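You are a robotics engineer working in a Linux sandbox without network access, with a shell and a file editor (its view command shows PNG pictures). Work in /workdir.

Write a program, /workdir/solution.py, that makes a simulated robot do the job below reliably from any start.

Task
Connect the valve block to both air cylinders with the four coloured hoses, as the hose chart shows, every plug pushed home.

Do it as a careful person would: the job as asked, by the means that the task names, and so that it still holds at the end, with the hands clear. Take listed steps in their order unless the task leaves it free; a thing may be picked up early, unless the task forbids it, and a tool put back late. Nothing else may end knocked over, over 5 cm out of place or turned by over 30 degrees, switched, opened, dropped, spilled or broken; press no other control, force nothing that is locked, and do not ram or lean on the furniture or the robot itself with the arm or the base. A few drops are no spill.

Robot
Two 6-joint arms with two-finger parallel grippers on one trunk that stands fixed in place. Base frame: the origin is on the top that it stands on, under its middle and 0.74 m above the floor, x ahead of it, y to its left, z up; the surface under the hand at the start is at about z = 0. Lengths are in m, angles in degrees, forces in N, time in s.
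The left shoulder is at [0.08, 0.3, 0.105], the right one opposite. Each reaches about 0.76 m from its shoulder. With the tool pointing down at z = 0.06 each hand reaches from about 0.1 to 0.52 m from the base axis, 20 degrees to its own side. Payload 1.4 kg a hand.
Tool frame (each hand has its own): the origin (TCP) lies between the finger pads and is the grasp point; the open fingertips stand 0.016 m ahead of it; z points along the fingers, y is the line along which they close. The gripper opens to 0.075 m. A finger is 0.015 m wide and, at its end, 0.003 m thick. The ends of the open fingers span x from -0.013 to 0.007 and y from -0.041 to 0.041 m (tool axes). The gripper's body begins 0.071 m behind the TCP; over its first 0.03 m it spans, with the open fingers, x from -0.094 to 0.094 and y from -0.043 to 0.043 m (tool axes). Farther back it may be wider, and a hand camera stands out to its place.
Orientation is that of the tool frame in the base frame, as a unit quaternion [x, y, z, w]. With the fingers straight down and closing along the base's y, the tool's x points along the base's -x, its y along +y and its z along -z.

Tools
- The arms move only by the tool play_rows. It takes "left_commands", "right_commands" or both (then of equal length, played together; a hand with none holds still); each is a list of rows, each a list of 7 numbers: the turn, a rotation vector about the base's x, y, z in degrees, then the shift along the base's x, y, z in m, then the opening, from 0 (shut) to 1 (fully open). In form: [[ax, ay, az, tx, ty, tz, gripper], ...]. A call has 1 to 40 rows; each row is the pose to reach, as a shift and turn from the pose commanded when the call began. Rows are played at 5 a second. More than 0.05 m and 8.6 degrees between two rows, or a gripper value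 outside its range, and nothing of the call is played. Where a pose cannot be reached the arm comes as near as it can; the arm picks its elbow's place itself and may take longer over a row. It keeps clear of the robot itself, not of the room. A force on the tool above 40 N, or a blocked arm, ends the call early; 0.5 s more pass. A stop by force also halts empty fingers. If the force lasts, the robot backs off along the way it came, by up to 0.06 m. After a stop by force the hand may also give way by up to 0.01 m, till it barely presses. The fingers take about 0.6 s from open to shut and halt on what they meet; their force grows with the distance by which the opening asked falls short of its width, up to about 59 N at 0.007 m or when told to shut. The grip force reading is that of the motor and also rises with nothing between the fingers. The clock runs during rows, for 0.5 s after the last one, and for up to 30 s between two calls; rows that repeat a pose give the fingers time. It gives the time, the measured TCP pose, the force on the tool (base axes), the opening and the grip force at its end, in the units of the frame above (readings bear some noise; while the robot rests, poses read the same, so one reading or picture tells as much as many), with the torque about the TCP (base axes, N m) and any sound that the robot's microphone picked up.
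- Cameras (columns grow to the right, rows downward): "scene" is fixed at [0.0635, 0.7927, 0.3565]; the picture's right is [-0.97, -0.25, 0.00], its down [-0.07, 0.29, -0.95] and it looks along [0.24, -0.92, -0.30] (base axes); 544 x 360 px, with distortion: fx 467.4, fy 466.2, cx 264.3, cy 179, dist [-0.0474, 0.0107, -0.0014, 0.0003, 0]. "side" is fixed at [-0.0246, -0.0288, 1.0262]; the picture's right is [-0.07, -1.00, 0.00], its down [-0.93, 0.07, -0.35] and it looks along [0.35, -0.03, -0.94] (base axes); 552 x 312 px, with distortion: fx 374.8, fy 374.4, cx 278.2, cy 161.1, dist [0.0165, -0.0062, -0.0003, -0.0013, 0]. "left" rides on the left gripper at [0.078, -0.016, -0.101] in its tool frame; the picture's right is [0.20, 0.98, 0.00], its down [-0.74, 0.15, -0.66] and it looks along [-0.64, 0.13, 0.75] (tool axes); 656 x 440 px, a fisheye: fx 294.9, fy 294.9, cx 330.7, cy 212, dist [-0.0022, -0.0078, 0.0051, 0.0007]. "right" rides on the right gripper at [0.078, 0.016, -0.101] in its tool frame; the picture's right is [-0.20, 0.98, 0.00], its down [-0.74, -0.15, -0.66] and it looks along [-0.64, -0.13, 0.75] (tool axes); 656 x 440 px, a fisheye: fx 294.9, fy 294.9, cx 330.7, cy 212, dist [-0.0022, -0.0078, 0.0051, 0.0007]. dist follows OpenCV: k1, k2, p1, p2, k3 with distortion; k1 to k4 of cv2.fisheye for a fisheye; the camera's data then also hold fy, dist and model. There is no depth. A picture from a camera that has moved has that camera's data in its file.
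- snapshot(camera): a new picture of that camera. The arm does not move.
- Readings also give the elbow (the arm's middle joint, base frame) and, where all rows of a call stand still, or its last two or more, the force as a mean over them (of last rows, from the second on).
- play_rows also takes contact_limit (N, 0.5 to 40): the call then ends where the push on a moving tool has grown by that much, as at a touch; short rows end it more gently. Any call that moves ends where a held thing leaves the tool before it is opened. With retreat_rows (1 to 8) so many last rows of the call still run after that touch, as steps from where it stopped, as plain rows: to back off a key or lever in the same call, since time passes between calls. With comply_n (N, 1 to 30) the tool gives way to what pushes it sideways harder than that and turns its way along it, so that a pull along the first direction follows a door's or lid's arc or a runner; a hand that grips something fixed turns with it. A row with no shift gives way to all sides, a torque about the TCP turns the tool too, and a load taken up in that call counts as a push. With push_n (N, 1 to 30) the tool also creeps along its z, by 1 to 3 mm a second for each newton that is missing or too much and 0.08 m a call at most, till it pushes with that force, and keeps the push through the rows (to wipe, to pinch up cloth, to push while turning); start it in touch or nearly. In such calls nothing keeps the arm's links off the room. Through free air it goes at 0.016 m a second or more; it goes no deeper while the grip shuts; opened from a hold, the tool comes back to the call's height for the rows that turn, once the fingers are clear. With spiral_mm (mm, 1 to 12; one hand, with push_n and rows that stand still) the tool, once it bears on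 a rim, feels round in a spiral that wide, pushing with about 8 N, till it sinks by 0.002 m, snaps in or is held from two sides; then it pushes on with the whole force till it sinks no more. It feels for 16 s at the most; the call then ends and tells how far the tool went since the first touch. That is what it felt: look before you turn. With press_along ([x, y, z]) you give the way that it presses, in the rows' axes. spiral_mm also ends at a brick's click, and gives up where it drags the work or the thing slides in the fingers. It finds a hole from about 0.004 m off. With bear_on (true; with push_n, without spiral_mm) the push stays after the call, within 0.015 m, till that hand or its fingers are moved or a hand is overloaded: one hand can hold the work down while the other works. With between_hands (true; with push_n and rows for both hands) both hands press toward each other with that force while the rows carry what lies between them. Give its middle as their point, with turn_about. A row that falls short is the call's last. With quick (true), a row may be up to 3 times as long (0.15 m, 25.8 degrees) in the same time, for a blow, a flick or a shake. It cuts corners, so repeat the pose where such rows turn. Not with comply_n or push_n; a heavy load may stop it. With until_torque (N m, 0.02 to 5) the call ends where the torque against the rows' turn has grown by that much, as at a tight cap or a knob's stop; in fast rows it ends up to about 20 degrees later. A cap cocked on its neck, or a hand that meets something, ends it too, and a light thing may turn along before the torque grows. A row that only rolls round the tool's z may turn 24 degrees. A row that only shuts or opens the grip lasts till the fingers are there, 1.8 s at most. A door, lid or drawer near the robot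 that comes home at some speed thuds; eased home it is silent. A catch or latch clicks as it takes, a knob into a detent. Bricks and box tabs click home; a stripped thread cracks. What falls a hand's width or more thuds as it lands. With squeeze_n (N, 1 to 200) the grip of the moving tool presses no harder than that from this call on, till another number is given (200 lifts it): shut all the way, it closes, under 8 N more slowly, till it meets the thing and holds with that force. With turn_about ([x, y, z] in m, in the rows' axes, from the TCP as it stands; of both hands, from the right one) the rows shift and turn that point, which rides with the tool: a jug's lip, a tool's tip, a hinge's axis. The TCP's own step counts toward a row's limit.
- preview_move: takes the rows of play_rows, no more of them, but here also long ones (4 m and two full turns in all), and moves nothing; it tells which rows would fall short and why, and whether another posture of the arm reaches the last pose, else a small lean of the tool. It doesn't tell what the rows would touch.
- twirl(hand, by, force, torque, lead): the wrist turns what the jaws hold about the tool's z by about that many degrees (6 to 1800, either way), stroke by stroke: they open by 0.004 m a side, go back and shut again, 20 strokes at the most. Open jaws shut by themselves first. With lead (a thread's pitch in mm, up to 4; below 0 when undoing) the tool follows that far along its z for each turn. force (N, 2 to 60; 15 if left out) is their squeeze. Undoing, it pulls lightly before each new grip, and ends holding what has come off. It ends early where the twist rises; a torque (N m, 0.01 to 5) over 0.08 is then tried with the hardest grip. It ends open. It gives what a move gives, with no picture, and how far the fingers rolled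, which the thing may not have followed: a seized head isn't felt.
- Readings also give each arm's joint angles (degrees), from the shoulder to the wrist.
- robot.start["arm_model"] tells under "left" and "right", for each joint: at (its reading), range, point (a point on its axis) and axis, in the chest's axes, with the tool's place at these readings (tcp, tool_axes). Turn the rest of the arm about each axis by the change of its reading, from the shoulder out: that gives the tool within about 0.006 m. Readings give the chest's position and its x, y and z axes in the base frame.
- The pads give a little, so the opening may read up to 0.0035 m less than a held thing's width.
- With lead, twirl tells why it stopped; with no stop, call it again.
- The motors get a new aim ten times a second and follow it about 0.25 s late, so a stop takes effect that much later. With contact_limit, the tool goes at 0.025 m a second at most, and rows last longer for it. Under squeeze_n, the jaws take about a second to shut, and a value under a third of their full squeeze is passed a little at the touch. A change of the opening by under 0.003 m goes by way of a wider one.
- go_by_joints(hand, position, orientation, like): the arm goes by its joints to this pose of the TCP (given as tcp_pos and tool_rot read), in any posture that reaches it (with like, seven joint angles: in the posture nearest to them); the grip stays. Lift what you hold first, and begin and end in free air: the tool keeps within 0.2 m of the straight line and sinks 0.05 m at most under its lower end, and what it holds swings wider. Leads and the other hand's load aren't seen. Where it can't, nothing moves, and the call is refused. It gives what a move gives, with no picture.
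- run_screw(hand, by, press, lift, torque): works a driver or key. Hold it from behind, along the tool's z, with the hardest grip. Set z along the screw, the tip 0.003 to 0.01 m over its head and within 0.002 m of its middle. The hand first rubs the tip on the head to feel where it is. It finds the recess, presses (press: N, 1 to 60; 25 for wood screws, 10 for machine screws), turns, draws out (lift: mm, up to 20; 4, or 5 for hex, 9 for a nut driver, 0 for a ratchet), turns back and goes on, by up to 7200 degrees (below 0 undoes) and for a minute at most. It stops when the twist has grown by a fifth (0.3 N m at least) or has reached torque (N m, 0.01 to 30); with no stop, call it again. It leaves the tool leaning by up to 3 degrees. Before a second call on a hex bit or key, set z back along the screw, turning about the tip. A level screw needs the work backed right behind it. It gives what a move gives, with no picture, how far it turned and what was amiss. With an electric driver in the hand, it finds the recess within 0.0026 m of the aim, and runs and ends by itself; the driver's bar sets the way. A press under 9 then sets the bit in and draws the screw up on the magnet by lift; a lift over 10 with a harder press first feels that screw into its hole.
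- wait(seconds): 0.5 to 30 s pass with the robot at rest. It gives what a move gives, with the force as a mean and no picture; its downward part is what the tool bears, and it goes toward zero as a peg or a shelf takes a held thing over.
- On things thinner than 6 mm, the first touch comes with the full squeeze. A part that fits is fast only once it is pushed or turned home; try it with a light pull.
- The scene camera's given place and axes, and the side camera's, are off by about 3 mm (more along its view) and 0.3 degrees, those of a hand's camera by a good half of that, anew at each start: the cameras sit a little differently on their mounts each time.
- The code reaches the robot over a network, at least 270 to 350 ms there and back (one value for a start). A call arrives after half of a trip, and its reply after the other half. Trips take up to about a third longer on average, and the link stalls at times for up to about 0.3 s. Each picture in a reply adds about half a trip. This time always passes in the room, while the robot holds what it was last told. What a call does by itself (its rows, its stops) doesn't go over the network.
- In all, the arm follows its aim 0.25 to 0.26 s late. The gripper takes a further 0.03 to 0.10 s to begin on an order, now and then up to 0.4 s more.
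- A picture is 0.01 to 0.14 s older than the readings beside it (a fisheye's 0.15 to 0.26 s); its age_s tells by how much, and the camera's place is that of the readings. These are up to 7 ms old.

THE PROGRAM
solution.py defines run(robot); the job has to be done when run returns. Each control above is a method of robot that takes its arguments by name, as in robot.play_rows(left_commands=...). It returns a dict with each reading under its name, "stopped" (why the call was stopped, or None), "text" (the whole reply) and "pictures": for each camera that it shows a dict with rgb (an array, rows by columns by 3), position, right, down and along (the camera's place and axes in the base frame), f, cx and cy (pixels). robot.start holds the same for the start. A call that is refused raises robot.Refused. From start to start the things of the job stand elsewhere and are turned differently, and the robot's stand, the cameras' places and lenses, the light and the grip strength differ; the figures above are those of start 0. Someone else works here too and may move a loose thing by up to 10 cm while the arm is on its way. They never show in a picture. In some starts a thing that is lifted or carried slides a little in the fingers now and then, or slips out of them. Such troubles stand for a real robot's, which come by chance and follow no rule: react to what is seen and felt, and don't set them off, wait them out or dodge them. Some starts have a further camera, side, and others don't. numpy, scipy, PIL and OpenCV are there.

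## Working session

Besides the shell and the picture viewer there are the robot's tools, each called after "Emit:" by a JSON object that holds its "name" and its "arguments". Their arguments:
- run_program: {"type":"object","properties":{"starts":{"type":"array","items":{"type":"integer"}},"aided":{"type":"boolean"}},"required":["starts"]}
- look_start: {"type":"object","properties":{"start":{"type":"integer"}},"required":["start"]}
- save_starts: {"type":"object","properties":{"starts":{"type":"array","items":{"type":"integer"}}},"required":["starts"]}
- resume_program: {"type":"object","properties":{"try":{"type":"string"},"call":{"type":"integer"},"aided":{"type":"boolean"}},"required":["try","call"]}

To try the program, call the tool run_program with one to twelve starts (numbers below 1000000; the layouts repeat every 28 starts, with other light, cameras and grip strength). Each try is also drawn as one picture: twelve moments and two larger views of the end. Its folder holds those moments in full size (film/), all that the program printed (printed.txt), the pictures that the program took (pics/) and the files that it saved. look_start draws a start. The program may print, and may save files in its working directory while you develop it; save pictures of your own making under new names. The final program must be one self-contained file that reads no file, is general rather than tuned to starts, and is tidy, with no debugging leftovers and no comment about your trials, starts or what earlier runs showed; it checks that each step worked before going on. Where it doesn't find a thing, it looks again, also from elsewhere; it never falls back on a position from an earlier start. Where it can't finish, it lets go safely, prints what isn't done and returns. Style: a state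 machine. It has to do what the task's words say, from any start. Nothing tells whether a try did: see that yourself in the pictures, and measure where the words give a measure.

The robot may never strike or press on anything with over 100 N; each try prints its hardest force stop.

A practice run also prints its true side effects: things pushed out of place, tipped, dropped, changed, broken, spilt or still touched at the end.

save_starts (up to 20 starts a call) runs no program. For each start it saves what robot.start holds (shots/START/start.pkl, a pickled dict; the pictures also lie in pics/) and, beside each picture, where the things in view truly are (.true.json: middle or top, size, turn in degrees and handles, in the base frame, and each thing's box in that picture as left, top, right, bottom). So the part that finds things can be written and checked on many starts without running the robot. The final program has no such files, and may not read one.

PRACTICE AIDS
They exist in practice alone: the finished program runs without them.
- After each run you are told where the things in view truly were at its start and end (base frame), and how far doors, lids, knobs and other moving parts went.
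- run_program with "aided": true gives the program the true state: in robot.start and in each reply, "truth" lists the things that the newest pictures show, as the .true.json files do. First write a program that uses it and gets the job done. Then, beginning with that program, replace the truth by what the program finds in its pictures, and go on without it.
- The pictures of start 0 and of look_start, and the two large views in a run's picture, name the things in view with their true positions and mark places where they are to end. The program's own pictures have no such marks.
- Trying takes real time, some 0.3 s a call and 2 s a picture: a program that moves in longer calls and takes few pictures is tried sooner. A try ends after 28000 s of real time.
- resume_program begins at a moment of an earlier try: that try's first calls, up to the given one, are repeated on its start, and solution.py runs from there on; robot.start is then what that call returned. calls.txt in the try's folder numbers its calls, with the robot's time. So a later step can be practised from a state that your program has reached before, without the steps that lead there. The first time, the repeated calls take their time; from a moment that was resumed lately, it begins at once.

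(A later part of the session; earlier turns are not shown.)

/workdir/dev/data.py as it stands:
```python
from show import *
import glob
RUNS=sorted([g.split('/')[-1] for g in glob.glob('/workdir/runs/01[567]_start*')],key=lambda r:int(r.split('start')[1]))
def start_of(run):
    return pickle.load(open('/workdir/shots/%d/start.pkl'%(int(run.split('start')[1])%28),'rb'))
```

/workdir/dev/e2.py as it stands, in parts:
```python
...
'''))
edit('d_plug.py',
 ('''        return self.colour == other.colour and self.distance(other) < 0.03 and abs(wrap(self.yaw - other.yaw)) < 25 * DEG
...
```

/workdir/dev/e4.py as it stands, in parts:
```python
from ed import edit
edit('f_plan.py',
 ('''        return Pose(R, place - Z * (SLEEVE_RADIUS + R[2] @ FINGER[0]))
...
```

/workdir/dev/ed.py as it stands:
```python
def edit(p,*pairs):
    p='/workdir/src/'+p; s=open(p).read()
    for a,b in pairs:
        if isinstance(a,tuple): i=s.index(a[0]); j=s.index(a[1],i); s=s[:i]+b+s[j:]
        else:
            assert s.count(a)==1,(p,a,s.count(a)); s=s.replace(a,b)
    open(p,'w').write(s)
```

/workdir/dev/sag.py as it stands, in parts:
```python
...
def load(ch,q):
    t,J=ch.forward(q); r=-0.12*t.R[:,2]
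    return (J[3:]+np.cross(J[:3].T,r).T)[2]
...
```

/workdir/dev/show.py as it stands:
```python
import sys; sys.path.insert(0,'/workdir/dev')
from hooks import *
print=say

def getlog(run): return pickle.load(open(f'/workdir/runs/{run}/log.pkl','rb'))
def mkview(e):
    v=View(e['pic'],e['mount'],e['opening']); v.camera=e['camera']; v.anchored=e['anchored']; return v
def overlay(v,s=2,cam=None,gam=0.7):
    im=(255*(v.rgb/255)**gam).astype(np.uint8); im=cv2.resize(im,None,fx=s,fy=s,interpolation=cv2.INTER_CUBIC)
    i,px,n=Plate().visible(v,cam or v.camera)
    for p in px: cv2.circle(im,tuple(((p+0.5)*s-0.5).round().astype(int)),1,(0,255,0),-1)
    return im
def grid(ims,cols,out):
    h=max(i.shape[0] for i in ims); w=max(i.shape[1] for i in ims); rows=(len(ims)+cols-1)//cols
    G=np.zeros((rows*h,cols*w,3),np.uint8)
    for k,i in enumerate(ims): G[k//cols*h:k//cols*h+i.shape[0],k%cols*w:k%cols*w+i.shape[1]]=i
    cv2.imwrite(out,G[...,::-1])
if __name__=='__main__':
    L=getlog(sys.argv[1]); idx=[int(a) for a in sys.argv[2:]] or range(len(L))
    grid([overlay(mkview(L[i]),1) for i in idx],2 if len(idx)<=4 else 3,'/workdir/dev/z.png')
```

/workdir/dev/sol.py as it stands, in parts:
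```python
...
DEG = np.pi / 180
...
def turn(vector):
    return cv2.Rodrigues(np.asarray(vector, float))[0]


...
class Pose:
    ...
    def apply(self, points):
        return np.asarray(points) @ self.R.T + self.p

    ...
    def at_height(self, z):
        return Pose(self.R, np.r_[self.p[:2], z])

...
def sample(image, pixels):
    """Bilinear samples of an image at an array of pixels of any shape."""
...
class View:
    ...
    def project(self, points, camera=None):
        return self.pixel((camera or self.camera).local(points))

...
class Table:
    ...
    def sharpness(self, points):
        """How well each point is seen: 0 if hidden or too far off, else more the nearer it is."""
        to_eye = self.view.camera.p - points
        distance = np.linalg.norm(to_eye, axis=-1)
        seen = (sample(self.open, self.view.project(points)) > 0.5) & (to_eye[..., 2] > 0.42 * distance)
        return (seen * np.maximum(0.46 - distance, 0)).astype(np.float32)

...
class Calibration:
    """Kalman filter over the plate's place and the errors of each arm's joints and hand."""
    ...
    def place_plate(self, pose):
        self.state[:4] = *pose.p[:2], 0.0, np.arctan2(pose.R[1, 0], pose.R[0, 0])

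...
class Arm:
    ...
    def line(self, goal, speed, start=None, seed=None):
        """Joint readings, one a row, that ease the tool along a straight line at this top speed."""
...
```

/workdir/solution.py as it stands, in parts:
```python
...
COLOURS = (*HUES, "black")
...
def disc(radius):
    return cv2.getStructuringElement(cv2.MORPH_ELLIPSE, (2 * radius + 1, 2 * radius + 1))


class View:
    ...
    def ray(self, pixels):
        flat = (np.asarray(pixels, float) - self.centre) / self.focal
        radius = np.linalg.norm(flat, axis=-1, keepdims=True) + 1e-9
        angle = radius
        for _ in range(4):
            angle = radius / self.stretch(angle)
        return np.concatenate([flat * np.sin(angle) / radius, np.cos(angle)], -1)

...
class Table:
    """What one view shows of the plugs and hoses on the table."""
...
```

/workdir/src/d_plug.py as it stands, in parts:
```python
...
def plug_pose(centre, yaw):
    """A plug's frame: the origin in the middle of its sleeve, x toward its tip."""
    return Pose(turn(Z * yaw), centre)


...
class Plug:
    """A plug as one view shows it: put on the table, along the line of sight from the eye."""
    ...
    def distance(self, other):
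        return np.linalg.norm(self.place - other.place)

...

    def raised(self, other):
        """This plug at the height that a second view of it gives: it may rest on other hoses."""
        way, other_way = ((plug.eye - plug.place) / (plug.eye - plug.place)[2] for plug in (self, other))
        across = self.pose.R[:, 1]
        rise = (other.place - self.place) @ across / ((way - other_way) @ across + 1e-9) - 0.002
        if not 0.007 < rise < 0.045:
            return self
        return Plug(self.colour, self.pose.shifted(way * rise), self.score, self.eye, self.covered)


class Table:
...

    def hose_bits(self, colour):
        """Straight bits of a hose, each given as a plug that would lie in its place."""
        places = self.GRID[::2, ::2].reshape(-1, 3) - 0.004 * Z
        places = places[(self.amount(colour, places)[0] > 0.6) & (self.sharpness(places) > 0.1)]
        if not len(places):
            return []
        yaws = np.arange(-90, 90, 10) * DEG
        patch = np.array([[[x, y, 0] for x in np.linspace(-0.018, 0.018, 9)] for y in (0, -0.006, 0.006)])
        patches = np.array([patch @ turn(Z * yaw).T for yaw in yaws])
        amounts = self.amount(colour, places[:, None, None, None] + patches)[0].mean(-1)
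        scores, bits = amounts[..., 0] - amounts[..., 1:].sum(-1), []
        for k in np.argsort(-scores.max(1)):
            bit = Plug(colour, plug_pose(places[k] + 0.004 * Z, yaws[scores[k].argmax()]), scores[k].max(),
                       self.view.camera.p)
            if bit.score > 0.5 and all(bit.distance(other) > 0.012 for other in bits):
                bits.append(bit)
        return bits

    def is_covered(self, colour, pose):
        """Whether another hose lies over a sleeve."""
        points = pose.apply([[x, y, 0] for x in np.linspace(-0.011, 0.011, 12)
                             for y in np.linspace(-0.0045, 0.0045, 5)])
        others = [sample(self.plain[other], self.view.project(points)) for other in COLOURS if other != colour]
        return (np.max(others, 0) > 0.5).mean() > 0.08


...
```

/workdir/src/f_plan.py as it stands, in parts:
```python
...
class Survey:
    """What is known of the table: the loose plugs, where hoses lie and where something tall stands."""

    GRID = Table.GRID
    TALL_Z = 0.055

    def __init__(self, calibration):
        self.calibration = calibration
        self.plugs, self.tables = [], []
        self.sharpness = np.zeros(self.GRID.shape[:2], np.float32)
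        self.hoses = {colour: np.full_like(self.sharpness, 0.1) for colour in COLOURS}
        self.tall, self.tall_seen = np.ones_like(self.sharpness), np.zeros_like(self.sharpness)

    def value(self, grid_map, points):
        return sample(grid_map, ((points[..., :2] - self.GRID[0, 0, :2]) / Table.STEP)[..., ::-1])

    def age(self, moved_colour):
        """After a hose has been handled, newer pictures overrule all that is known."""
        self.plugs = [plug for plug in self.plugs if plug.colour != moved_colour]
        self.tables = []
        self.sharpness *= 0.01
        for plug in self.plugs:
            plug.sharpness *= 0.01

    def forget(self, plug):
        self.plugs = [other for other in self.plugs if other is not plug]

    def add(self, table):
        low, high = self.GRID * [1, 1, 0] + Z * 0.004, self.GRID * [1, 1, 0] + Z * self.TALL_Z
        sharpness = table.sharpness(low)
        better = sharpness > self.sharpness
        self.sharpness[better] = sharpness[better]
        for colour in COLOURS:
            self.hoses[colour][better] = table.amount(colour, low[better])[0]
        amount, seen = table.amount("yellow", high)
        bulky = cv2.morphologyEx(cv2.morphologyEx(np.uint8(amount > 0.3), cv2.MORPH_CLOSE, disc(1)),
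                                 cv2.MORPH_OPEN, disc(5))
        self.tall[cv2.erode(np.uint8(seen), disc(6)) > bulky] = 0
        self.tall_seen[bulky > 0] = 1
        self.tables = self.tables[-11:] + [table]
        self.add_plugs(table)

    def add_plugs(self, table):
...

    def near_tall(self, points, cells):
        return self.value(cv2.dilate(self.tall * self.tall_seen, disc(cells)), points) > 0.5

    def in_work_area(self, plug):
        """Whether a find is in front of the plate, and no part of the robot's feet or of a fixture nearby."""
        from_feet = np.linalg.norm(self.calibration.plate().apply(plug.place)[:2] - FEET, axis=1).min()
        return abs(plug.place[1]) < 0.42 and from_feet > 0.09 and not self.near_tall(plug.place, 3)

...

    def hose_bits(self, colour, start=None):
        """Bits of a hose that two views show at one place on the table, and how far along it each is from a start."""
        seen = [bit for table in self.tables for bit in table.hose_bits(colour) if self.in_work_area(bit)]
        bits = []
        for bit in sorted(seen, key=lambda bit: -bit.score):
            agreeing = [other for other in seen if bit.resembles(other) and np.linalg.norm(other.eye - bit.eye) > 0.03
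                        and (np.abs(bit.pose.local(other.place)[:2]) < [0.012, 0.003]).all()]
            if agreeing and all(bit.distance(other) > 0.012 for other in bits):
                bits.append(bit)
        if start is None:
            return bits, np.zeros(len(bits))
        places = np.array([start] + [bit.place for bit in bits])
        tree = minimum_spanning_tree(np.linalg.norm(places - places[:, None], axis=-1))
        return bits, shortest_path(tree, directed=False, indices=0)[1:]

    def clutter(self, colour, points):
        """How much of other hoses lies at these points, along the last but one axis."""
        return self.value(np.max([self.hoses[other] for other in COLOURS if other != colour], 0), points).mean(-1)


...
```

```bash
cd /workdir; cp -r src bak/src_035; cp solution.py bak/solution_035.py; cd dev; cat ed.py; cat build.sh; cat > cross.py <<'EOF'
from data import *
S=pickle.load(open('set.pkl','rb'))
def pieces(t,colour,thr):
    v=t.view
    px=np.dstack(np.indices(v.free.shape)[::-1]); 
    mask=np.uint8((t.plain[colour]*t.open*t.zone)>thr)
    n,lab,st,_=cv2.connectedComponentsWithStats(mask,connectivity=4)
    keep=st[:,2:4].max(1)>10; keep[0]=False
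    return lab*keep[lab]
def votes(t,thr=0.45,r=3):
    v=t.view
    px=np.dstack(np.indices(v.free.shape)[::-1]).astype(np.float32); rays=v.ray(px)@v.camera.R.T
    d=v.camera.p[2]/np.maximum(-rays[...,2],1e-3); P=v.camera.p+rays*d[...,None]
    t.zone=(P[...,0]<-0.005)&(d<0.42)
    L={c:pieces(t,c,thr) for c in COLOURS}; out=Counter()
    for a,b in combinations(COLOURS,2):
        near=cv2.dilate(np.uint8(L[a]>0),disc(r))&cv2.dilate(np.uint8(L[b]>0),disc(r))
        n,cont=cv2.connectedComponents(cv2.dilate(near,disc(2)))
        for k in range(1,n):
            ca,cb=(len(set(L[c][cont==k])-{0})>1 for c in (a,b))
            if ca!=cb: out[(b,a) if ca else (a,b)]+=1
    return out
def one(k):
    o='%d: '%k
    for tags in (('survey',),('find',),('hover',)):
        tot=Counter()
        for e in S:
            if int(e['run'].split('start')[1])%28==k and e['tag'] in tags: tot+=votes(Table(mkview(e),{}))
        o+=tags[0][0]+'['+' '.join('%s>%s:%d'%(a[:3],b[:3],n) for (a,b),n in sorted(tot.items()))+'] '
    return o
if __name__=='__main__':
    from multiprocessing import Pool
    with Pool(2) as p:
        for o in p.imap(one,range(28)): say(o)
EOF
time python3 cross.py
```

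```text
def edit(p,*pairs):
    p='/workdir/src/'+p; s=open(p).read()
    for a,b in pairs:
        if isinstance(a,tuple): i=s.index(a[0]); j=s.index(a[1],i); s=s[:i]+b+s[j:]
        else:
            assert s.count(a)==1,(p,a,s.count(a)); s=s.replace(a,b)
    open(p,'w').write(s)
#!/bin/bash
cd /workdir/src; cat [a-z]_*.py > /workdir/dev/sol.py
0: s[bla>blu:1 bla>red:1] f[bla>blu:1 bla>red:2 bla>yel:3] h[bla>blu:2 bla>yel:1 blu>bla:1 red>bla:1] 
1: s[bla>blu:3 bla>red:3 bla>yel:1 blu>bla:1] f[bla>red:1 bla>yel:3] h[bla>blu:3 bla>red:1 bla>yel:3 red>bla:1 yel>bla:1] 
2: s[bla>blu:2 bla>red:1] f[bla>blu:3 bla>red:3 bla>yel:1] h[bla>blu:6 bla>red:2 bla>yel:4] 
3: s[bla>blu:2 bla>red:1 yel>bla:1] f[bla>blu:2 bla>yel:2] h[bla>blu:3 bla>red:1 bla>yel:1 blu>bla:2 yel>bla:1] 
4: s[bla>red:3 red>bla:1 yel>blu:2] f[bla>blu:1 bla>red:3 red>bla:2 yel>blu:1] h[bla>blu:8 bla>yel:2 red>bla:1] 
5: s[bla>blu:3 bla>red:2] f[bla>blu:3 bla>red:2] h[bla>blu:7 bla>red:1 bla>yel:5] 
6: s[bla>blu:3 bla>red:3 bla>yel:1 blu>yel:1] f[bla>blu:2 bla>yel:1 blu>bla:1 blu>yel:2 yel>bla:1] h[bla>blu:2 bla>red:2 bla>yel:3 red>bla:1 yel>bla:1] 
7: s[bla>blu:1 bla>red:2 bla>yel:1] f[bla>blu:2 bla>yel:2] h[bla>blu:4 bla>red:3 bla>yel:3] 
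8: s[bla>blu:3 bla>red:2] f[bla>blu:2 bla>yel:2 blu>bla:1 blu>yel:2 yel>blu:1] h[bla>blu:6 bla>red:3 bla>yel:2 blu>bla:1 blu>yel:2 red>bla:1 yel>blu:1] 
9: s[bla>blu:2 bla>red:2 yel>bla:1] f[bla>blu:2 bla>yel:2] h[bla>blu:2 bla>red:3 bla>yel:5 yel>bla:2] 
10: s[bla>red:3 yel>blu:1] f[bla>red:1] h[bla>blu:4 bla>red:2 bla>yel:2] 
11: s[bla>blu:4 bla>red:1 blu>bla:2 yel>bla:1] f[bla>red:2 bla>yel:2 blu>bla:2] h[bla>red:3 bla>yel:2 blu>bla:1] 
12: s[bla>blu:4 bla>red:4 bla>yel:2 blu>bla:1] f[bla>blu:3 bla>red:2 bla>yel:2] h[bla>blu:2 bla>red:1 bla>yel:4] 
13: s[bla>red:4] f[bla>blu:2 bla>yel:1] h[bla>blu:3 bla>red:3 bla>yel:4 yel>bla:2] 
14: s[bla>blu:2 bla>red:1 bla>yel:1] f[bla>blu:3 bla>red:1 bla>yel:2] h[bla>blu:4 bla>red:1 bla>yel:4 yel>bla:1] 
15: s[bla>blu:1 bla>red:2 bla>yel:1 blu>bla:1 red>bla:1 yel>bla:1] f[bla>blu:1 bla>red:1 bla>yel:2 red>bla:2] h[bla>blu:4 bla>yel:3 blu>bla:1] 
16: s[bla>blu:3 bla>red:3 yel>bla:1] f[bla>blu:1 bla>yel:1] h[bla>blu:4 bla>red:4 bla>yel:1 blu>bla:1 yel>bla:4] 
17: s[bla>red:3 bla>yel:2 red>bla:1] f[bla>blu:1 bla>red:2 bla>yel:1 red>bla:1] h[bla>blu:7 bla>red:1 bla>yel:3 blu>bla:1] 
18: s[bla>blu:2 bla>red:2 bla>yel:2 yel>bla:1] f[bla>blu:2 bla>yel:1] h[bla>blu:6 bla>red:3 bla>yel:5 red>bla:1] 
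19: s[bla>blu:2 bla>red:3 bla>yel:3 yel>bla:1] f[bla>blu:1 bla>red:2 bla>yel:2] h[bla>blu:7 bla>red:4 bla>yel:5 blu>bla:1 red>bla:1] 
20: s[bla>blu:3 bla>red:1] f[bla>blu:2 bla>yel:3] h[bla>blu:6 bla>red:6 bla>yel:4] 
21: s[bla>blu:3 bla>red:1 bla>yel:2 red>bla:1 yel>bla:2] f[bla>blu:2 bla>red:1 bla>yel:2 red>bla:2] h[bla>blu:3 bla>red:2 bla>yel:1 blu>bla:1 yel>bla:1] 
22: s[bla>blu:4 blu>bla:2] f[bla>yel:2 blu>bla:2] h[bla>blu:6 bla>red:1 bla>yel:1 blu>bla:1] 
23: s[bla>blu:1 bla>red:3 blu>bla:1 yel>bla:2] f[bla>blu:2 bla>yel:2] h[bla>blu:2 bla>yel:2 blu>bla:1 yel>bla:1] 
24: s[bla>blu:2 bla>red:3 bla>yel:1 blu>bla:3] f[bla>blu:1 bla>red:1 bla>yel:3 blu>bla:2] h[bla>blu:5 bla>red:1 bla>yel:3] 
25: s[bla>blu:2 bla>red:2 bla>yel:1 blu>bla:1 blu>red:1 red>bla:3 red>blu:2] f[bla>blu:2 bla>red:1 bla>yel:2 blu>bla:1 blu>red:2 red>bla:1] h[bla>blu:1 bla>red:3 bla>yel:4] 
26: s[bla>blu:3 bla>red:3 blu>bla:1 yel>bla:1] f[bla>blu:1 bla>red:2 bla>yel:2 blu>bla:1] h[bla>blu:4 bla>yel:3 red>bla:1 yel>bla:1] 
27: s[bla>blu:1 bla>red:1 bla>yel:1 yel>bla:1] f[bla>blu:3 bla>yel:2] h[bla>blu:4 bla>red:3 bla>yel:4] 
real	0m57.477s
user	1m35.839s
sys	0m11.656s
```

```bash
cd /workdir/dev; cat > cross2.py <<'EOF'
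from data import *
S=pickle.load(open('set.pkl','rb'))
ims=[]
for k in map(int,sys.argv[1:]):
    L=[e for e in S if int(e['run'].split('start')[1])%28==k and e['tag']=='survey']
    for e in (L[1],L[3]):
        t=Table(mkview(e),{}); p=t.plain
        m=np.dstack([p['red']+p['yellow']+p['black']*0.7,p['yellow']+p['black']*0.7,p['blue']+p['black']*0.7])*t.open[...,None]
        for im in (e['pic']['rgb'],np.uint8(np.clip(m,0,1)*255)):
            ims.append(cv2.resize(np.ascontiguousarray(im[:200,190:470][::-1,::-1]),None,fx=1.6,fy=1.6,interpolation=cv2.INTER_NEAREST))
grid(ims,4,'z.png')
EOF
python3 cross2.py 6 21 16 12
```

```text
(no output)
```

View /workdir/dev/z.png

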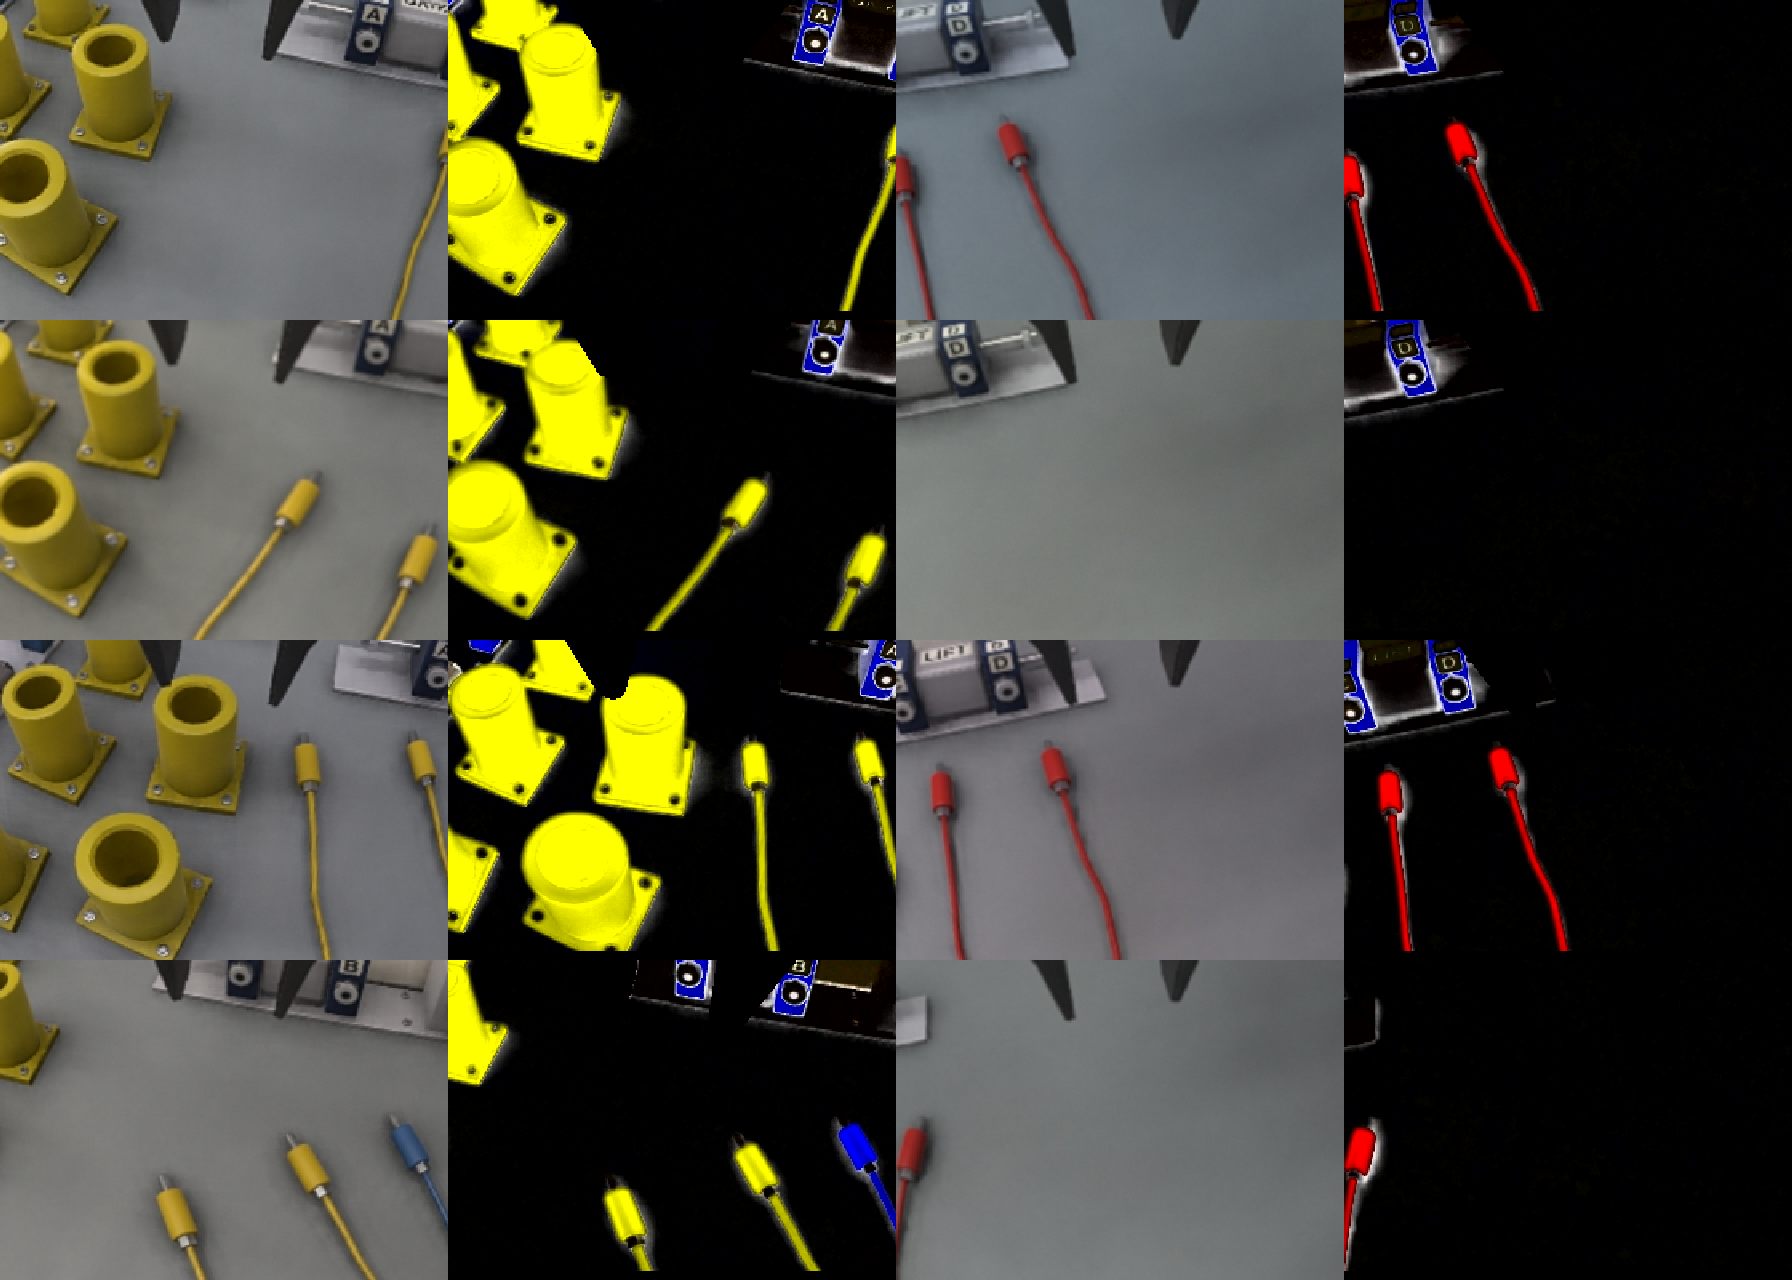

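```bash
cd /workdir/dev; cat > cross.py <<'EOF'
from data import *
S=pickle.load(open('set.pkl','rb'))
THR=float(sys.argv[1]); R=int(sys.argv[2]); FAR=int(sys.argv[3])
def votes(t):
    v=t.view
    G=np.stack(np.meshgrid(np.arange(-0.38,-0.01,0.001),np.arange(-0.36,0.36,0.001),0.004,indexing='ij'),-1)[:,:,0].astype(np.float32)
    px=v.project(G); seen=t.sharpness(G)>0.08
    M={c:np.uint8(sample(t.plain[c],px)*seen>THR) for c in COLOURS}
    for p in t.plugs:
        e=((p.pose.apply([[-0.028,0,0],[0,0,0]])[:,:2]-G[0,0,:2])/0.001).round().astype(int)[:,::-1]
        cv2.line(M[p.colour],tuple(e[0].tolist()),tuple(e[1].tolist()),1,4)
    L={c:cv2.connectedComponents(M[c],connectivity=4)[1] for c in COLOURS}; out=Counter()
    for a,b in combinations(COLOURS,2):
        near=cv2.dilate(M[a],disc(R))&cv2.dilate(M[b],disc(R))
        n,cont=cv2.connectedComponents(cv2.dilate(near,disc(2)))
        good={c:set(L[c][cv2.dilate(M[o],disc(FAR))==0])-{0} for c,o in ((a,b),(b,a))}
        for k in range(1,n):
            ca,cb=(len(set(L[c][cont==k])&good[c]) for c in (a,b))
            if min(ca,cb)==1 and ca!=cb: out[(b,a) if ca>cb else (a,b)]+=1
    return out
def one(k):
    o='%d: '%k
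    for tags in (('survey',),('find',),('hover',)):
        tot=Counter()
        for e in S:
            if int(e['run'].split('start')[1])%28==k and e['tag'] in tags: tot+=votes(Table(mkview(e),{}))
        o+=tags[0][0]+'['+' '.join('%s>%s:%d'%(a[:3],b[:3],n) for (a,b),n in sorted(tot.items()))+'] '
    return o
if __name__=='__main__':
    from multiprocessing import Pool
    with Pool(2) as p:
        for o in p.imap(one,range(28)): say(o)
EOF
time python3 cross.py 0.5 3 9
```

```text
0: s[] f[] h[] 
1: s[blu>bla:1] f[blu>bla:2] h[blu>bla:1] 
2: s[] f[] h[bla>red:1] 
3: s[bla>blu:1] f[bla>blu:1] h[] 
4: s[red>bla:1] f[red>bla:2] h[red>bla:1] 
5: s[red>bla:1] f[] h[] 
6: s[blu>yel:1] f[blu>yel:1 yel>bla:1] h[] 
7: s[] f[] h[] 
8: s[] f[] h[blu>bla:1 yel>blu:1] 
9: s[] f[] h[] 
10: s[yel>blu:1] f[] h[] 
11: s[blu>bla:1] f[blu>bla:1] h[] 
12: s[bla>blu:2] f[bla>blu:1] h[] 
13: s[] f[] h[] 
14: s[] f[] h[] 
15: s[red>bla:1] f[red>bla:2] h[] 
16: s[bla>blu:1] f[bla>blu:1] h[] 
17: s[red>bla:2] f[red>bla:2] h[yel>bla:1] 
18: s[] f[] h[] 
19: s[] f[] h[] 
20: s[] f[] h[] 
21: s[red>bla:1] f[blu>bla:1 red>bla:1] h[bla>blu:1] 
22: s[blu>bla:1] f[blu>bla:2] h[] 
23: s[blu>bla:1] f[] h[blu>bla:1] 
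24: s[blu>bla:2] f[blu>bla:1] h[] 
25: s[] f[blu>bla:2 blu>red:1 red>blu:1] h[blu>bla:1] 
26: s[blu>bla:1] f[blu>bla:1] h[bla>red:1] 
27: s[] f[] h[] 
real	3m29.628s
user	6m29.654s
sys	0m10.005s
```

```bash
cd /workdir/dev; cat > cross_c.py <<'EOF'
from data import *
S=pickle.load(open('set.pkl','rb'))
def one(e):
    t=Table(mkview(e),{}); v=t.view; px=v.project(t.GRID); sh=t.sharpness(t.GRID)
    return int(e['run'].split('start')[1])%28,e['tag'],{c:np.float16(sample(t.plain[c],px)) for c in COLOURS},np.float16(sh),t.plugs
if __name__=='__main__':
    from multiprocessing import Pool
    with Pool(2) as p: pickle.dump(p.map(one,[e for e in S if e['tag'] in('survey','find')]),open('cross.pkl','wb'))
EOF
python3 cross_c.py; cat > cross.py <<'EOF'
from data import *
C=pickle.load(open('cross.pkl','rb'))
TRUE={1:['blu>bla'],3:['bla>blu'],4:['yel>blu','red>bla'],6:['blu>yel'],8:['yel>blu','red>bla'],10:['yel>blu'],11:['blu>bla'],12:['bla>blu'],15:['red>bla'],16:['bla>blu'],17:['red>bla'],21:['blu>bla','red>bla'],22:['blu>bla'],24:['blu>bla'],25:['blu>red','blu>bla'],26:['blu>bla']}
def votes(F,sh,plugs,THR,R,FAR,SH,con):
    M={c:np.uint8(F[c]*(sh>SH)>THR) for c in COLOURS}
    for p in plugs:
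        e=((p.pose.apply([[-0.028,0,0],[0,0,0]])[:,:2]-Table.GRID[0,0,:2])/0.002).round().astype(int)[:,::-1]
        cv2.line(M[p.colour],tuple(e[0].tolist()),tuple(e[1].tolist()),1,2)
    L={c:cv2.connectedComponents(M[c],connectivity=con)[1] for c in COLOURS}; out=Counter()
    for a,b in combinations(COLOURS,2):
        near=cv2.dilate(M[a],disc(R))&cv2.dilate(M[b],disc(R))
        n,cont=cv2.connectedComponents(cv2.dilate(near,disc(1)))
        good={c:set(L[c][cv2.dilate(M[o],disc(FAR))==0])-{0} for c,o in ((a,b),(b,a))}
        for k in range(1,n):
            ca,cb=(len(set(L[c][cont==k])&good[c]) for c in (a,b))
            if min(ca,cb)==1 and ca!=cb: out[(b,a) if ca>cb else (a,b)]+=1
    return out
for par in [(t,r,f,s,c) for t in(0.4,0.5,0.6) for r in(2,3) for f in(5,) for s in(0.0,0.08) for c in(4,8)]:
    T={k:Counter() for k in range(28)}
    for k,tag,F,sh,pl_ in C: T[k]+=votes(F,sh,pl_,*par)
    miss=[];false=[]
    for k in T:
        got=['%s>%s'%(a[:3],b[:3]) for (a,b),n in T[k].items() if n>T[k][b,a]]
        miss+=['%d%s'%(k,x) for x in TRUE.get(k,[]) if x not in got]; false+=['%d%s'%(k,x) for x in got if x not in TRUE.get(k,[])]
    say(par,'miss',*miss,'| false',*false)
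EOF
python3 cross.py
```

```text
Still running in the background as job /tmp/bash_jobs.1000/f712a3c10c9e (pid 10268).
```

```bash
sleep 20; cat /tmp/bash_jobs.1000/f712a3c10c9e/stdout /tmp/bash_jobs.1000/f712a3c10c9e/stderr; ps aux | grep python | head -5; ls -la /workdir/dev/cross.pkl
```

```text
agent    10304  0.0  0.0   4320  2652 ?        S    03:42   0:00 grep python
-rw-r--r-- 1 agent agent 208214642 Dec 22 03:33 /workdir/dev/cross.pkl
```

```bash
kill -- -$(cat /tmp/bash_jobs.1000/f712a3c10c9e/pid); cd /workdir/dev; sed -i 's/set(L\[c\]\[cv2.dilate(M\[o\],disc(FAR))==0\])-{0}/set(np.unique(L[c][cv2.dilate(M[o],disc(FAR))<M[c]]))/' cross.py; sed -i 's/^C=pickle.load(open(.cross.pkl.,.rb.))/C=[(k,t,{c:np.float32(F[c]) for c in F},np.float32(s),p) for k,t,F,s,p in pickle.load(open("cross.pkl","rb"))]/' cross.py; time timeout 400 python3 -u cross.py
```

```text
(0.4, 2, 5, 0.0, 4) miss | false 2yel>bla 5red>bla 6yel>bla 7yel>bla 9yel>bla 11yel>bla 15yel>bla 16yel>bla 18yel>bla 19yel>bla 21yel>bla 22yel>bla 23blu>bla 23yel>bla 25red>bla 25yel>bla 26yel>bla 27yel>bla
(0.4, 2, 5, 0.0, 8) miss | false 2yel>bla 5red>bla 7yel>bla 8blu>bla 9yel>bla 11yel>bla 15yel>bla 16yel>bla 18yel>bla 19yel>bla 21yel>bla 22yel>bla 23yel>bla 25red>bla 25yel>bla 26yel>bla 27yel>bla
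(0.4, 2, 5, 0.08, 4) miss 8red>bla | false 5red>bla 8bla>blu 16yel>bla 18yel>bla 23blu>bla 25bla>red
(0.4, 2, 5, 0.08, 8) miss 8red>bla | false 5red>bla 6bla>yel 8bla>blu 16yel>bla 18yel>bla 25bla>red
(0.4, 3, 5, 0.0, 4) miss | false 0yel>bla 1yel>bla 2yel>bla 3yel>bla 5red>bla 5yel>bla 6yel>bla 7yel>bla 9yel>bla 11yel>bla 13yel>bla 14yel>bla 15yel>bla 16yel>bla 18yel>bla 19yel>bla 20yel>bla 21yel>bla 22yel>bla 23blu>bla 23yel>bla 25yel>bla 26yel>bla 27yel>bla
(0.4, 3, 5, 0.0, 8) miss | false 0yel>bla 1yel>bla 2yel>bla 3yel>bla 5yel>bla 5red>bla 6yel>bla 7yel>bla 8blu>bla 9yel>bla 11yel>bla 13yel>bla 14yel>bla 15yel>bla 16yel>bla 18yel>bla 19yel>bla 20yel>bla 21yel>bla 22yel>bla 23yel>bla 25yel>bla 26yel>bla 27yel>bla
(0.4, 3, 5, 0.08, 4) miss 8red>bla | false 5red>bla 8bla>blu 16yel>bla 18yel>bla 23blu>bla 25bla>red
(0.4, 3, 5, 0.08, 8) miss 8red>bla | false 5red>bla 6bla>yel 8bla>blu 16yel>bla 18yel>bla 25bla>red
(0.5, 2, 5, 0.0, 4) miss 8red>bla 10yel>blu | false 5red>bla 9yel>bla 18yel>bla 19yel>bla 23blu>bla 23yel>bla 25red>bla
(0.5, 2, 5, 0.0, 8) miss 8red>bla | false 5red>bla 9yel>bla 18yel>bla 19yel>bla 23blu>bla 23yel>bla 25red>bla
(0.5, 2, 5, 0.08, 4) miss 8red>bla 10yel>blu | false 5red>bla 18yel>bla 23blu>bla
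(0.5, 2, 5, 0.08, 8) miss 8red>bla | false 5red>bla 18yel>bla 23blu>bla 25bla>red
(0.5, 3, 5, 0.0, 4) miss | false 1yel>bla 2yel>bla 3yel>bla 4blu>bla 5red>bla 6yel>bla 8bla>blu 9yel>bla 11yel>bla 14yel>bla 15yel>bla 16yel>bla 18yel>bla 19yel>bla 21yel>bla 22yel>bla 23blu>bla 23yel>bla 26yel>bla 27yel>bla
(0.5, 3, 5, 0.0, 8) miss | false 1yel>bla 2yel>bla 3yel>bla 4blu>bla 5red>bla 6yel>bla 8bla>blu 9yel>bla 11yel>bla 14yel>bla 15yel>bla 16yel>bla 18yel>bla 19yel>bla 21yel>bla 22yel>bla 23blu>bla 23yel>bla 25red>bla 26yel>bla 27yel>bla
(0.5, 3, 5, 0.08, 4) miss 8red>bla 21blu>bla | false 5red>bla 6yel>bla 8bla>blu 16yel>bla 18yel>bla 23blu>bla 25bla>red
(0.5, 3, 5, 0.08, 8) miss 8red>bla 21blu>bla | false 5red>bla 6yel>bla 8bla>blu 16yel>bla 18yel>bla 23blu>bla 25bla>red
(0.6, 2, 5, 0.0, 4) miss 3bla>blu 4yel>blu 8yel>blu 8red>bla 10yel>blu 15red>bla 16bla>blu 21blu>bla 25blu>red 25blu>bla | false 5red>bla 8bla>blu 19yel>bla 21bla>blu 23blu>bla 25red>bla
(0.6, 2, 5, 0.0, 8) miss 4yel>blu 8yel>blu 8red>bla 10yel>blu 21blu>bla | false 5red>bla 19yel>bla 23blu>bla 25red>bla
(0.6, 2, 5, 0.08, 4) miss 3bla>blu 4yel>blu 8yel>blu 8red>bla 10yel>blu 15red>bla 16bla>blu 21blu>bla 25blu>red | false 5red>bla 21bla>blu 23blu>bla 25red>bla
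(0.6, 2, 5, 0.08, 8) miss 4yel>blu 8yel>blu 8red>bla 10yel>blu 21blu>bla | false 5red>bla 23blu>bla 25red>bla
(0.6, 3, 5, 0.0, 4) miss 3bla>blu 4yel>blu 8red>bla 10yel>blu 16bla>blu 21blu>bla 25blu>red | false 3yel>bla 3blu>bla 5red>bla 6yel>bla 8bla>blu 9yel>bla 18yel>bla 19yel>bla 21yel>bla 21bla>blu 22yel>bla 23blu>bla 23yel>bla 25red>bla 27yel>bla
(0.6, 3, 5, 0.0, 8) miss 4yel>blu 8red>bla 10yel>blu 21blu>bla | false 3yel>bla 5red>bla 6yel>bla 9yel>bla 18yel>bla 19yel>bla 21yel>bla 22yel>bla 23blu>bla 23yel>bla 25red>bla 27yel>bla
(0.6, 3, 5, 0.08, 4) miss 3bla>blu 4yel>blu 8red>bla 10yel>blu 16bla>blu 21blu>bla 25blu>red | false 5red>bla 18yel>bla 21bla>blu 23blu>bla 25red>bla
(0.6, 3, 5, 0.08, 8) miss 4yel>blu 8red>bla 10yel>blu 21blu>bla | false 5red>bla 18yel>bla 23blu>bla 25red>bla
real	1m34.195s
user	1m37.343s
sys	0m14.994s
```

```bash
cd /workdir/dev; cat > e1.py <<'EOF'
from ed import edit
edit('d_plug.py',
 (("    def hose_bits(self, colour):","    def is_covered("),'''    def crossings(self):
        """The upper and the lower hose at each crossing: the lower one shows in two pieces."""
        pixels, masks = self.view.project(self.GRID), {}
        for colour in COLOURS:
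            masks[colour] = np.uint8(sample(self.plain[colour], pixels) > 0.5) * (self.sharpness(self.GRID) > 0.08)
            masks[colour] &= 1 - cv2.dilate(cv2.morphologyEx(masks[colour], cv2.MORPH_OPEN, disc(6)), disc(8))
        for plug in self.plugs:
            nut = (plug.pose.apply([[-0.028, 0, 0], [0, 0, 0]]) - self.GRID[0, 0]) / self.STEP
            cv2.line(masks[plug.colour], *nut[:, 1::-1].round().astype(int).tolist(), 1, 2)
        pieces = {colour: cv2.connectedComponents(mask)[1] for colour, mask in masks.items()}
        for pair in combinations(COLOURS, 2):
            first, second = (cv2.dilate(masks[colour], disc(2)) for colour in pair)
            count, contacts = cv2.connectedComponents(cv2.dilate(first & second, disc(1)))
            leading_away = [pieces[own][masks[own] > cv2.dilate(masks[other], disc(5))]
                            for own, other in (pair, pair[::-1])]
            for k in range(1, count):
                counts = [len(np.intersect1d(pieces[own][contacts == k], far)) for own, far in zip(pair, leading_away)]
                if min(counts) == 1 < max(counts):
                    yield pair if counts[0] == 1 else pair[::-1]

'''),
 ('''    def raised(self, other):''','''    def crosses(self, other):
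        """Whether the hoses of two plugs cross just behind them."""
        axes = np.c_[-self.pose.R[:2, 0], other.pose.R[:2, 0]]
        behind = np.linalg.lstsq(axes, (other.place - self.place)[:2], rcond=None)[0]
        return bool((np.abs(behind - 0.05) < 0.035).all())

    def raised(self, other):'''))
edit('f_plan.py',
 ('''    TALL_Z = 0.055
''','''    TALL_Z = 0.055
    HOSE_HEIGHTS = np.arange(0.0025, 0.042, 0.003)
'''),
 ('''        self.tall, self.tall_seen = np.ones_like(self.sharpness), np.zeros_like(self.sharpness)
''','''        self.tall, self.tall_seen = np.ones_like(self.sharpness), np.zeros_like(self.sharpness)
        self.crossings = Counter()
'''),
 ('''            plug.sharpness *= 0.01
''','''            plug.sharpness *= 0.01
        for lower in COLOURS:
            self.crossings[moved_colour, lower] *= 0.4
'''),
 ('''        self.add_plugs(table)
''','''        self.crossings.update(table.crossings())
        self.add_plugs(table)
'''),
 ('''    def near_tall(self''','''    def lies_on(self, upper, lower):
        return self.crossings[upper, lower] > self.crossings[lower, upper] + 0.3

    def near_tall(self'''),
 (("    def hose_bits(self, colour, start=None):","    def clutter("),'''    def trace_hoses(self):
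        """Maps the hoses by the points in space at which the views agree on a colour, and gives their heights."""
        points = np.float32(self.GRID * [1, 1, 0] + Z * self.HOSE_HEIGHTS[:, None, None, None])
        sums, weights, views = Counter(), 1e-6, 0
        for table in self.tables:
            weight, pixels = table.sharpness(points), table.view.project(points)
            weights, views = weights + weight, views + (weight > 0)
            sums.update({colour: weight * np.minimum(sample(table.plain[colour], pixels) / 0.6, 1) for colour in COLOURS})
        agreement = {colour: np.float32(sums[colour] / weights * (views > 2)) for colour in COLOURS}
        self.hoses = {colour: np.clip(agreement[colour].max(0) * 3 - 1.5, 0, 1) for colour in COLOURS}
        return {colour: np.float32(self.HOSE_HEIGHTS[agreement[colour].argmax(0)]) for colour in COLOURS}

    def hose_bits(self, colour):
        """Straight bits of a hose, each given as a plug that would lie in its place."""
        heights, yaws = self.trace_hoses()[colour], np.arange(-90, 90, 10) * DEG
        places = self.GRID[self.hoses[colour] > 0.8]
        patch = np.array([[[x, y, 0] for x in np.linspace(-0.016, 0.016, 9)] for y in (0, -0.002, 0.002, -0.008, 0.008)])
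        patches = places[:, None, None, None] + np.array([patch @ turn(Z * yaw).T for yaw in yaws])
        scores, bits = self.value(self.hoses[colour], patches).mean(-1) @ [0.6, 0.2, 0.2, -0.5, -0.5], []
        for k in np.argsort(-scores.max(1)):
            best = scores[k].argmax()
            height = np.median(self.value(heights, patches[k, best, 0]))
            bit = Plug(colour, plug_pose(places[k], yaws[best]).at_height(height + 0.003), scores[k, best])
            if bit.score > 0.5 and all(bit.distance(other) > 0.012 for other in bits) and self.in_work_area(bit):
                bits.append(bit)
        return bits

'''))
EOF
python3 e1.py; bash build.sh; cat > trace.py <<'EOF'
# python3 trace.py run:lo:hi:colour ...
from data import *
import types
ims=[]
for a in sys.argv[1:]:
    run,lo,hi,colour=a.split(':'); L=getlog(run); cal=Calibration(); cal.place_plate(L[int(hi)-1]['plate']); s=Survey(cal)
    for e in L[int(lo):int(hi)]: s.add(Table(mkview(e),e['plugged']))
    t=time.time(); bits=s.hose_bits(colour); say(run,len(s.tables),'%.1fs'%(time.time()-t),dict(s.crossings).keys() and {k:v for k,v in s.crossings.items() if v})
    say(' '.join('(%d,%d,%d|%d|%.1f)'%(*(b.place*1e3),b.yaw/DEG,b.score) for b in sorted(bits,key=lambda b:b.place[1])))
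    p=s.hoses; m=np.dstack([p['red']+p['yellow']+p['black']*0.6,p['yellow']+p['black']*0.6,p['blue']+p['black']*0.6])
    im=cv2.resize(np.uint8(np.clip(m,0,1)*255),None,fx=2.5,fy=2.5,interpolation=cv2.INTER_NEAREST)
    for b in bits: cv2.circle(im,tuple((((b.place-s.GRID[0,0])[1::-1]/0.002+0.5)*2.5).astype(int).tolist()),2,(0,255,0),-1)
    ims.append(np.ascontiguousarray(im[150:,280:-280][::-1,::-1])); e=max(L[int(lo):int(hi)],key=lambda e:-abs(e['camera'].p[1])+e['camera'].p[2]); ims.append(np.ascontiguousarray(e['pic']['rgb'][:410][::-1,::-1]))
grid(ims,2,'z.png')
EOF
python3 - <<'EOF'
from data import *
for run,lo,hi in(('034_start174',98,128),('034_start189',78,122)):
    L=getlog(run); say(' '.join('%d%s'%(k,L[k]['tag'][:3]) for k in range(lo,hi)))
EOF
```

```text
98ent 99ent 100che 101che 102pla 103pla 104pla 105pla 106pla 107pla 108pla 109pla 110pla 111pla 112hov 113hov 114gra 115gra 116pla 117pla 118che 119che 120che 121hov 122hov 123gra 124pla 125pla 126hov 127hov
78ent 79ent 80ent 81che 82gra 83gra 84che 85hov 86hov 87hov 88hov 89gra 90hov 91hov 92hov 93hov 94hov 95hov 96gra 97hov 98hov 99hov 100gra 101gra 102pla 103pla 104hov 105hov 106gra 107gra 108ali 109ali 110ent 111che 112pla 113pla 114hov 115hov 116hov 117hov 118hov 119gra 120hov 121hov
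```

```bash
cd /workdir/dev; python3 trace.py 034_start174:100:112:blue 034_start189:84:96:blue 034_start178:158:177:yellow
```

```text
034_start174 12 9.6s {('black', 'blue'): 1, ('blue', 'yellow'): 3, ('yellow', 'black'): 7, ('blue', 'black'): 2}
(-129,-57,29|0|0.8) (-142,-56,26|-29|0.7) (-105,-52,29|29|0.8) (-153,-43,25|-59|0.8) (-156,-32,23|-90|0.9) (-151,-17,25|59|0.8) (-74,-16,38|50|0.8) (-65,-6,41|50|1.0) (-136,-2,29|29|0.9) (-123,4,32|20|0.8) (-56,6,41|50|0.9) (-108,9,35|20|0.8) (-92,14,35|10|0.8) (-75,16,38|0|0.8) (-48,16,41|50|0.7) (-61,17,38|0|0.8) (-37,17,34|10|0.5) (-37,32,38|59|0.6)
034_start189 12 9.1s {('blue', 'black'): 4, ('red', 'blue'): 8, ('blue', 'red'): 9, ('black', 'blue'): 1}
(-6,-109,44|-80|0.6) (-56,8,13|-50|0.5) (-64,17,12|-40|0.7) (-74,26,17|-40|0.5)
034_start178 12 9.8s {('black', 'blue'): 5, ('red', 'black'): 3, ('red', 'blue'): 4}
(-54,-225,35|0|0.9) (-41,-225,35|0|0.7) (-65,-224,35|-10|0.7)
```

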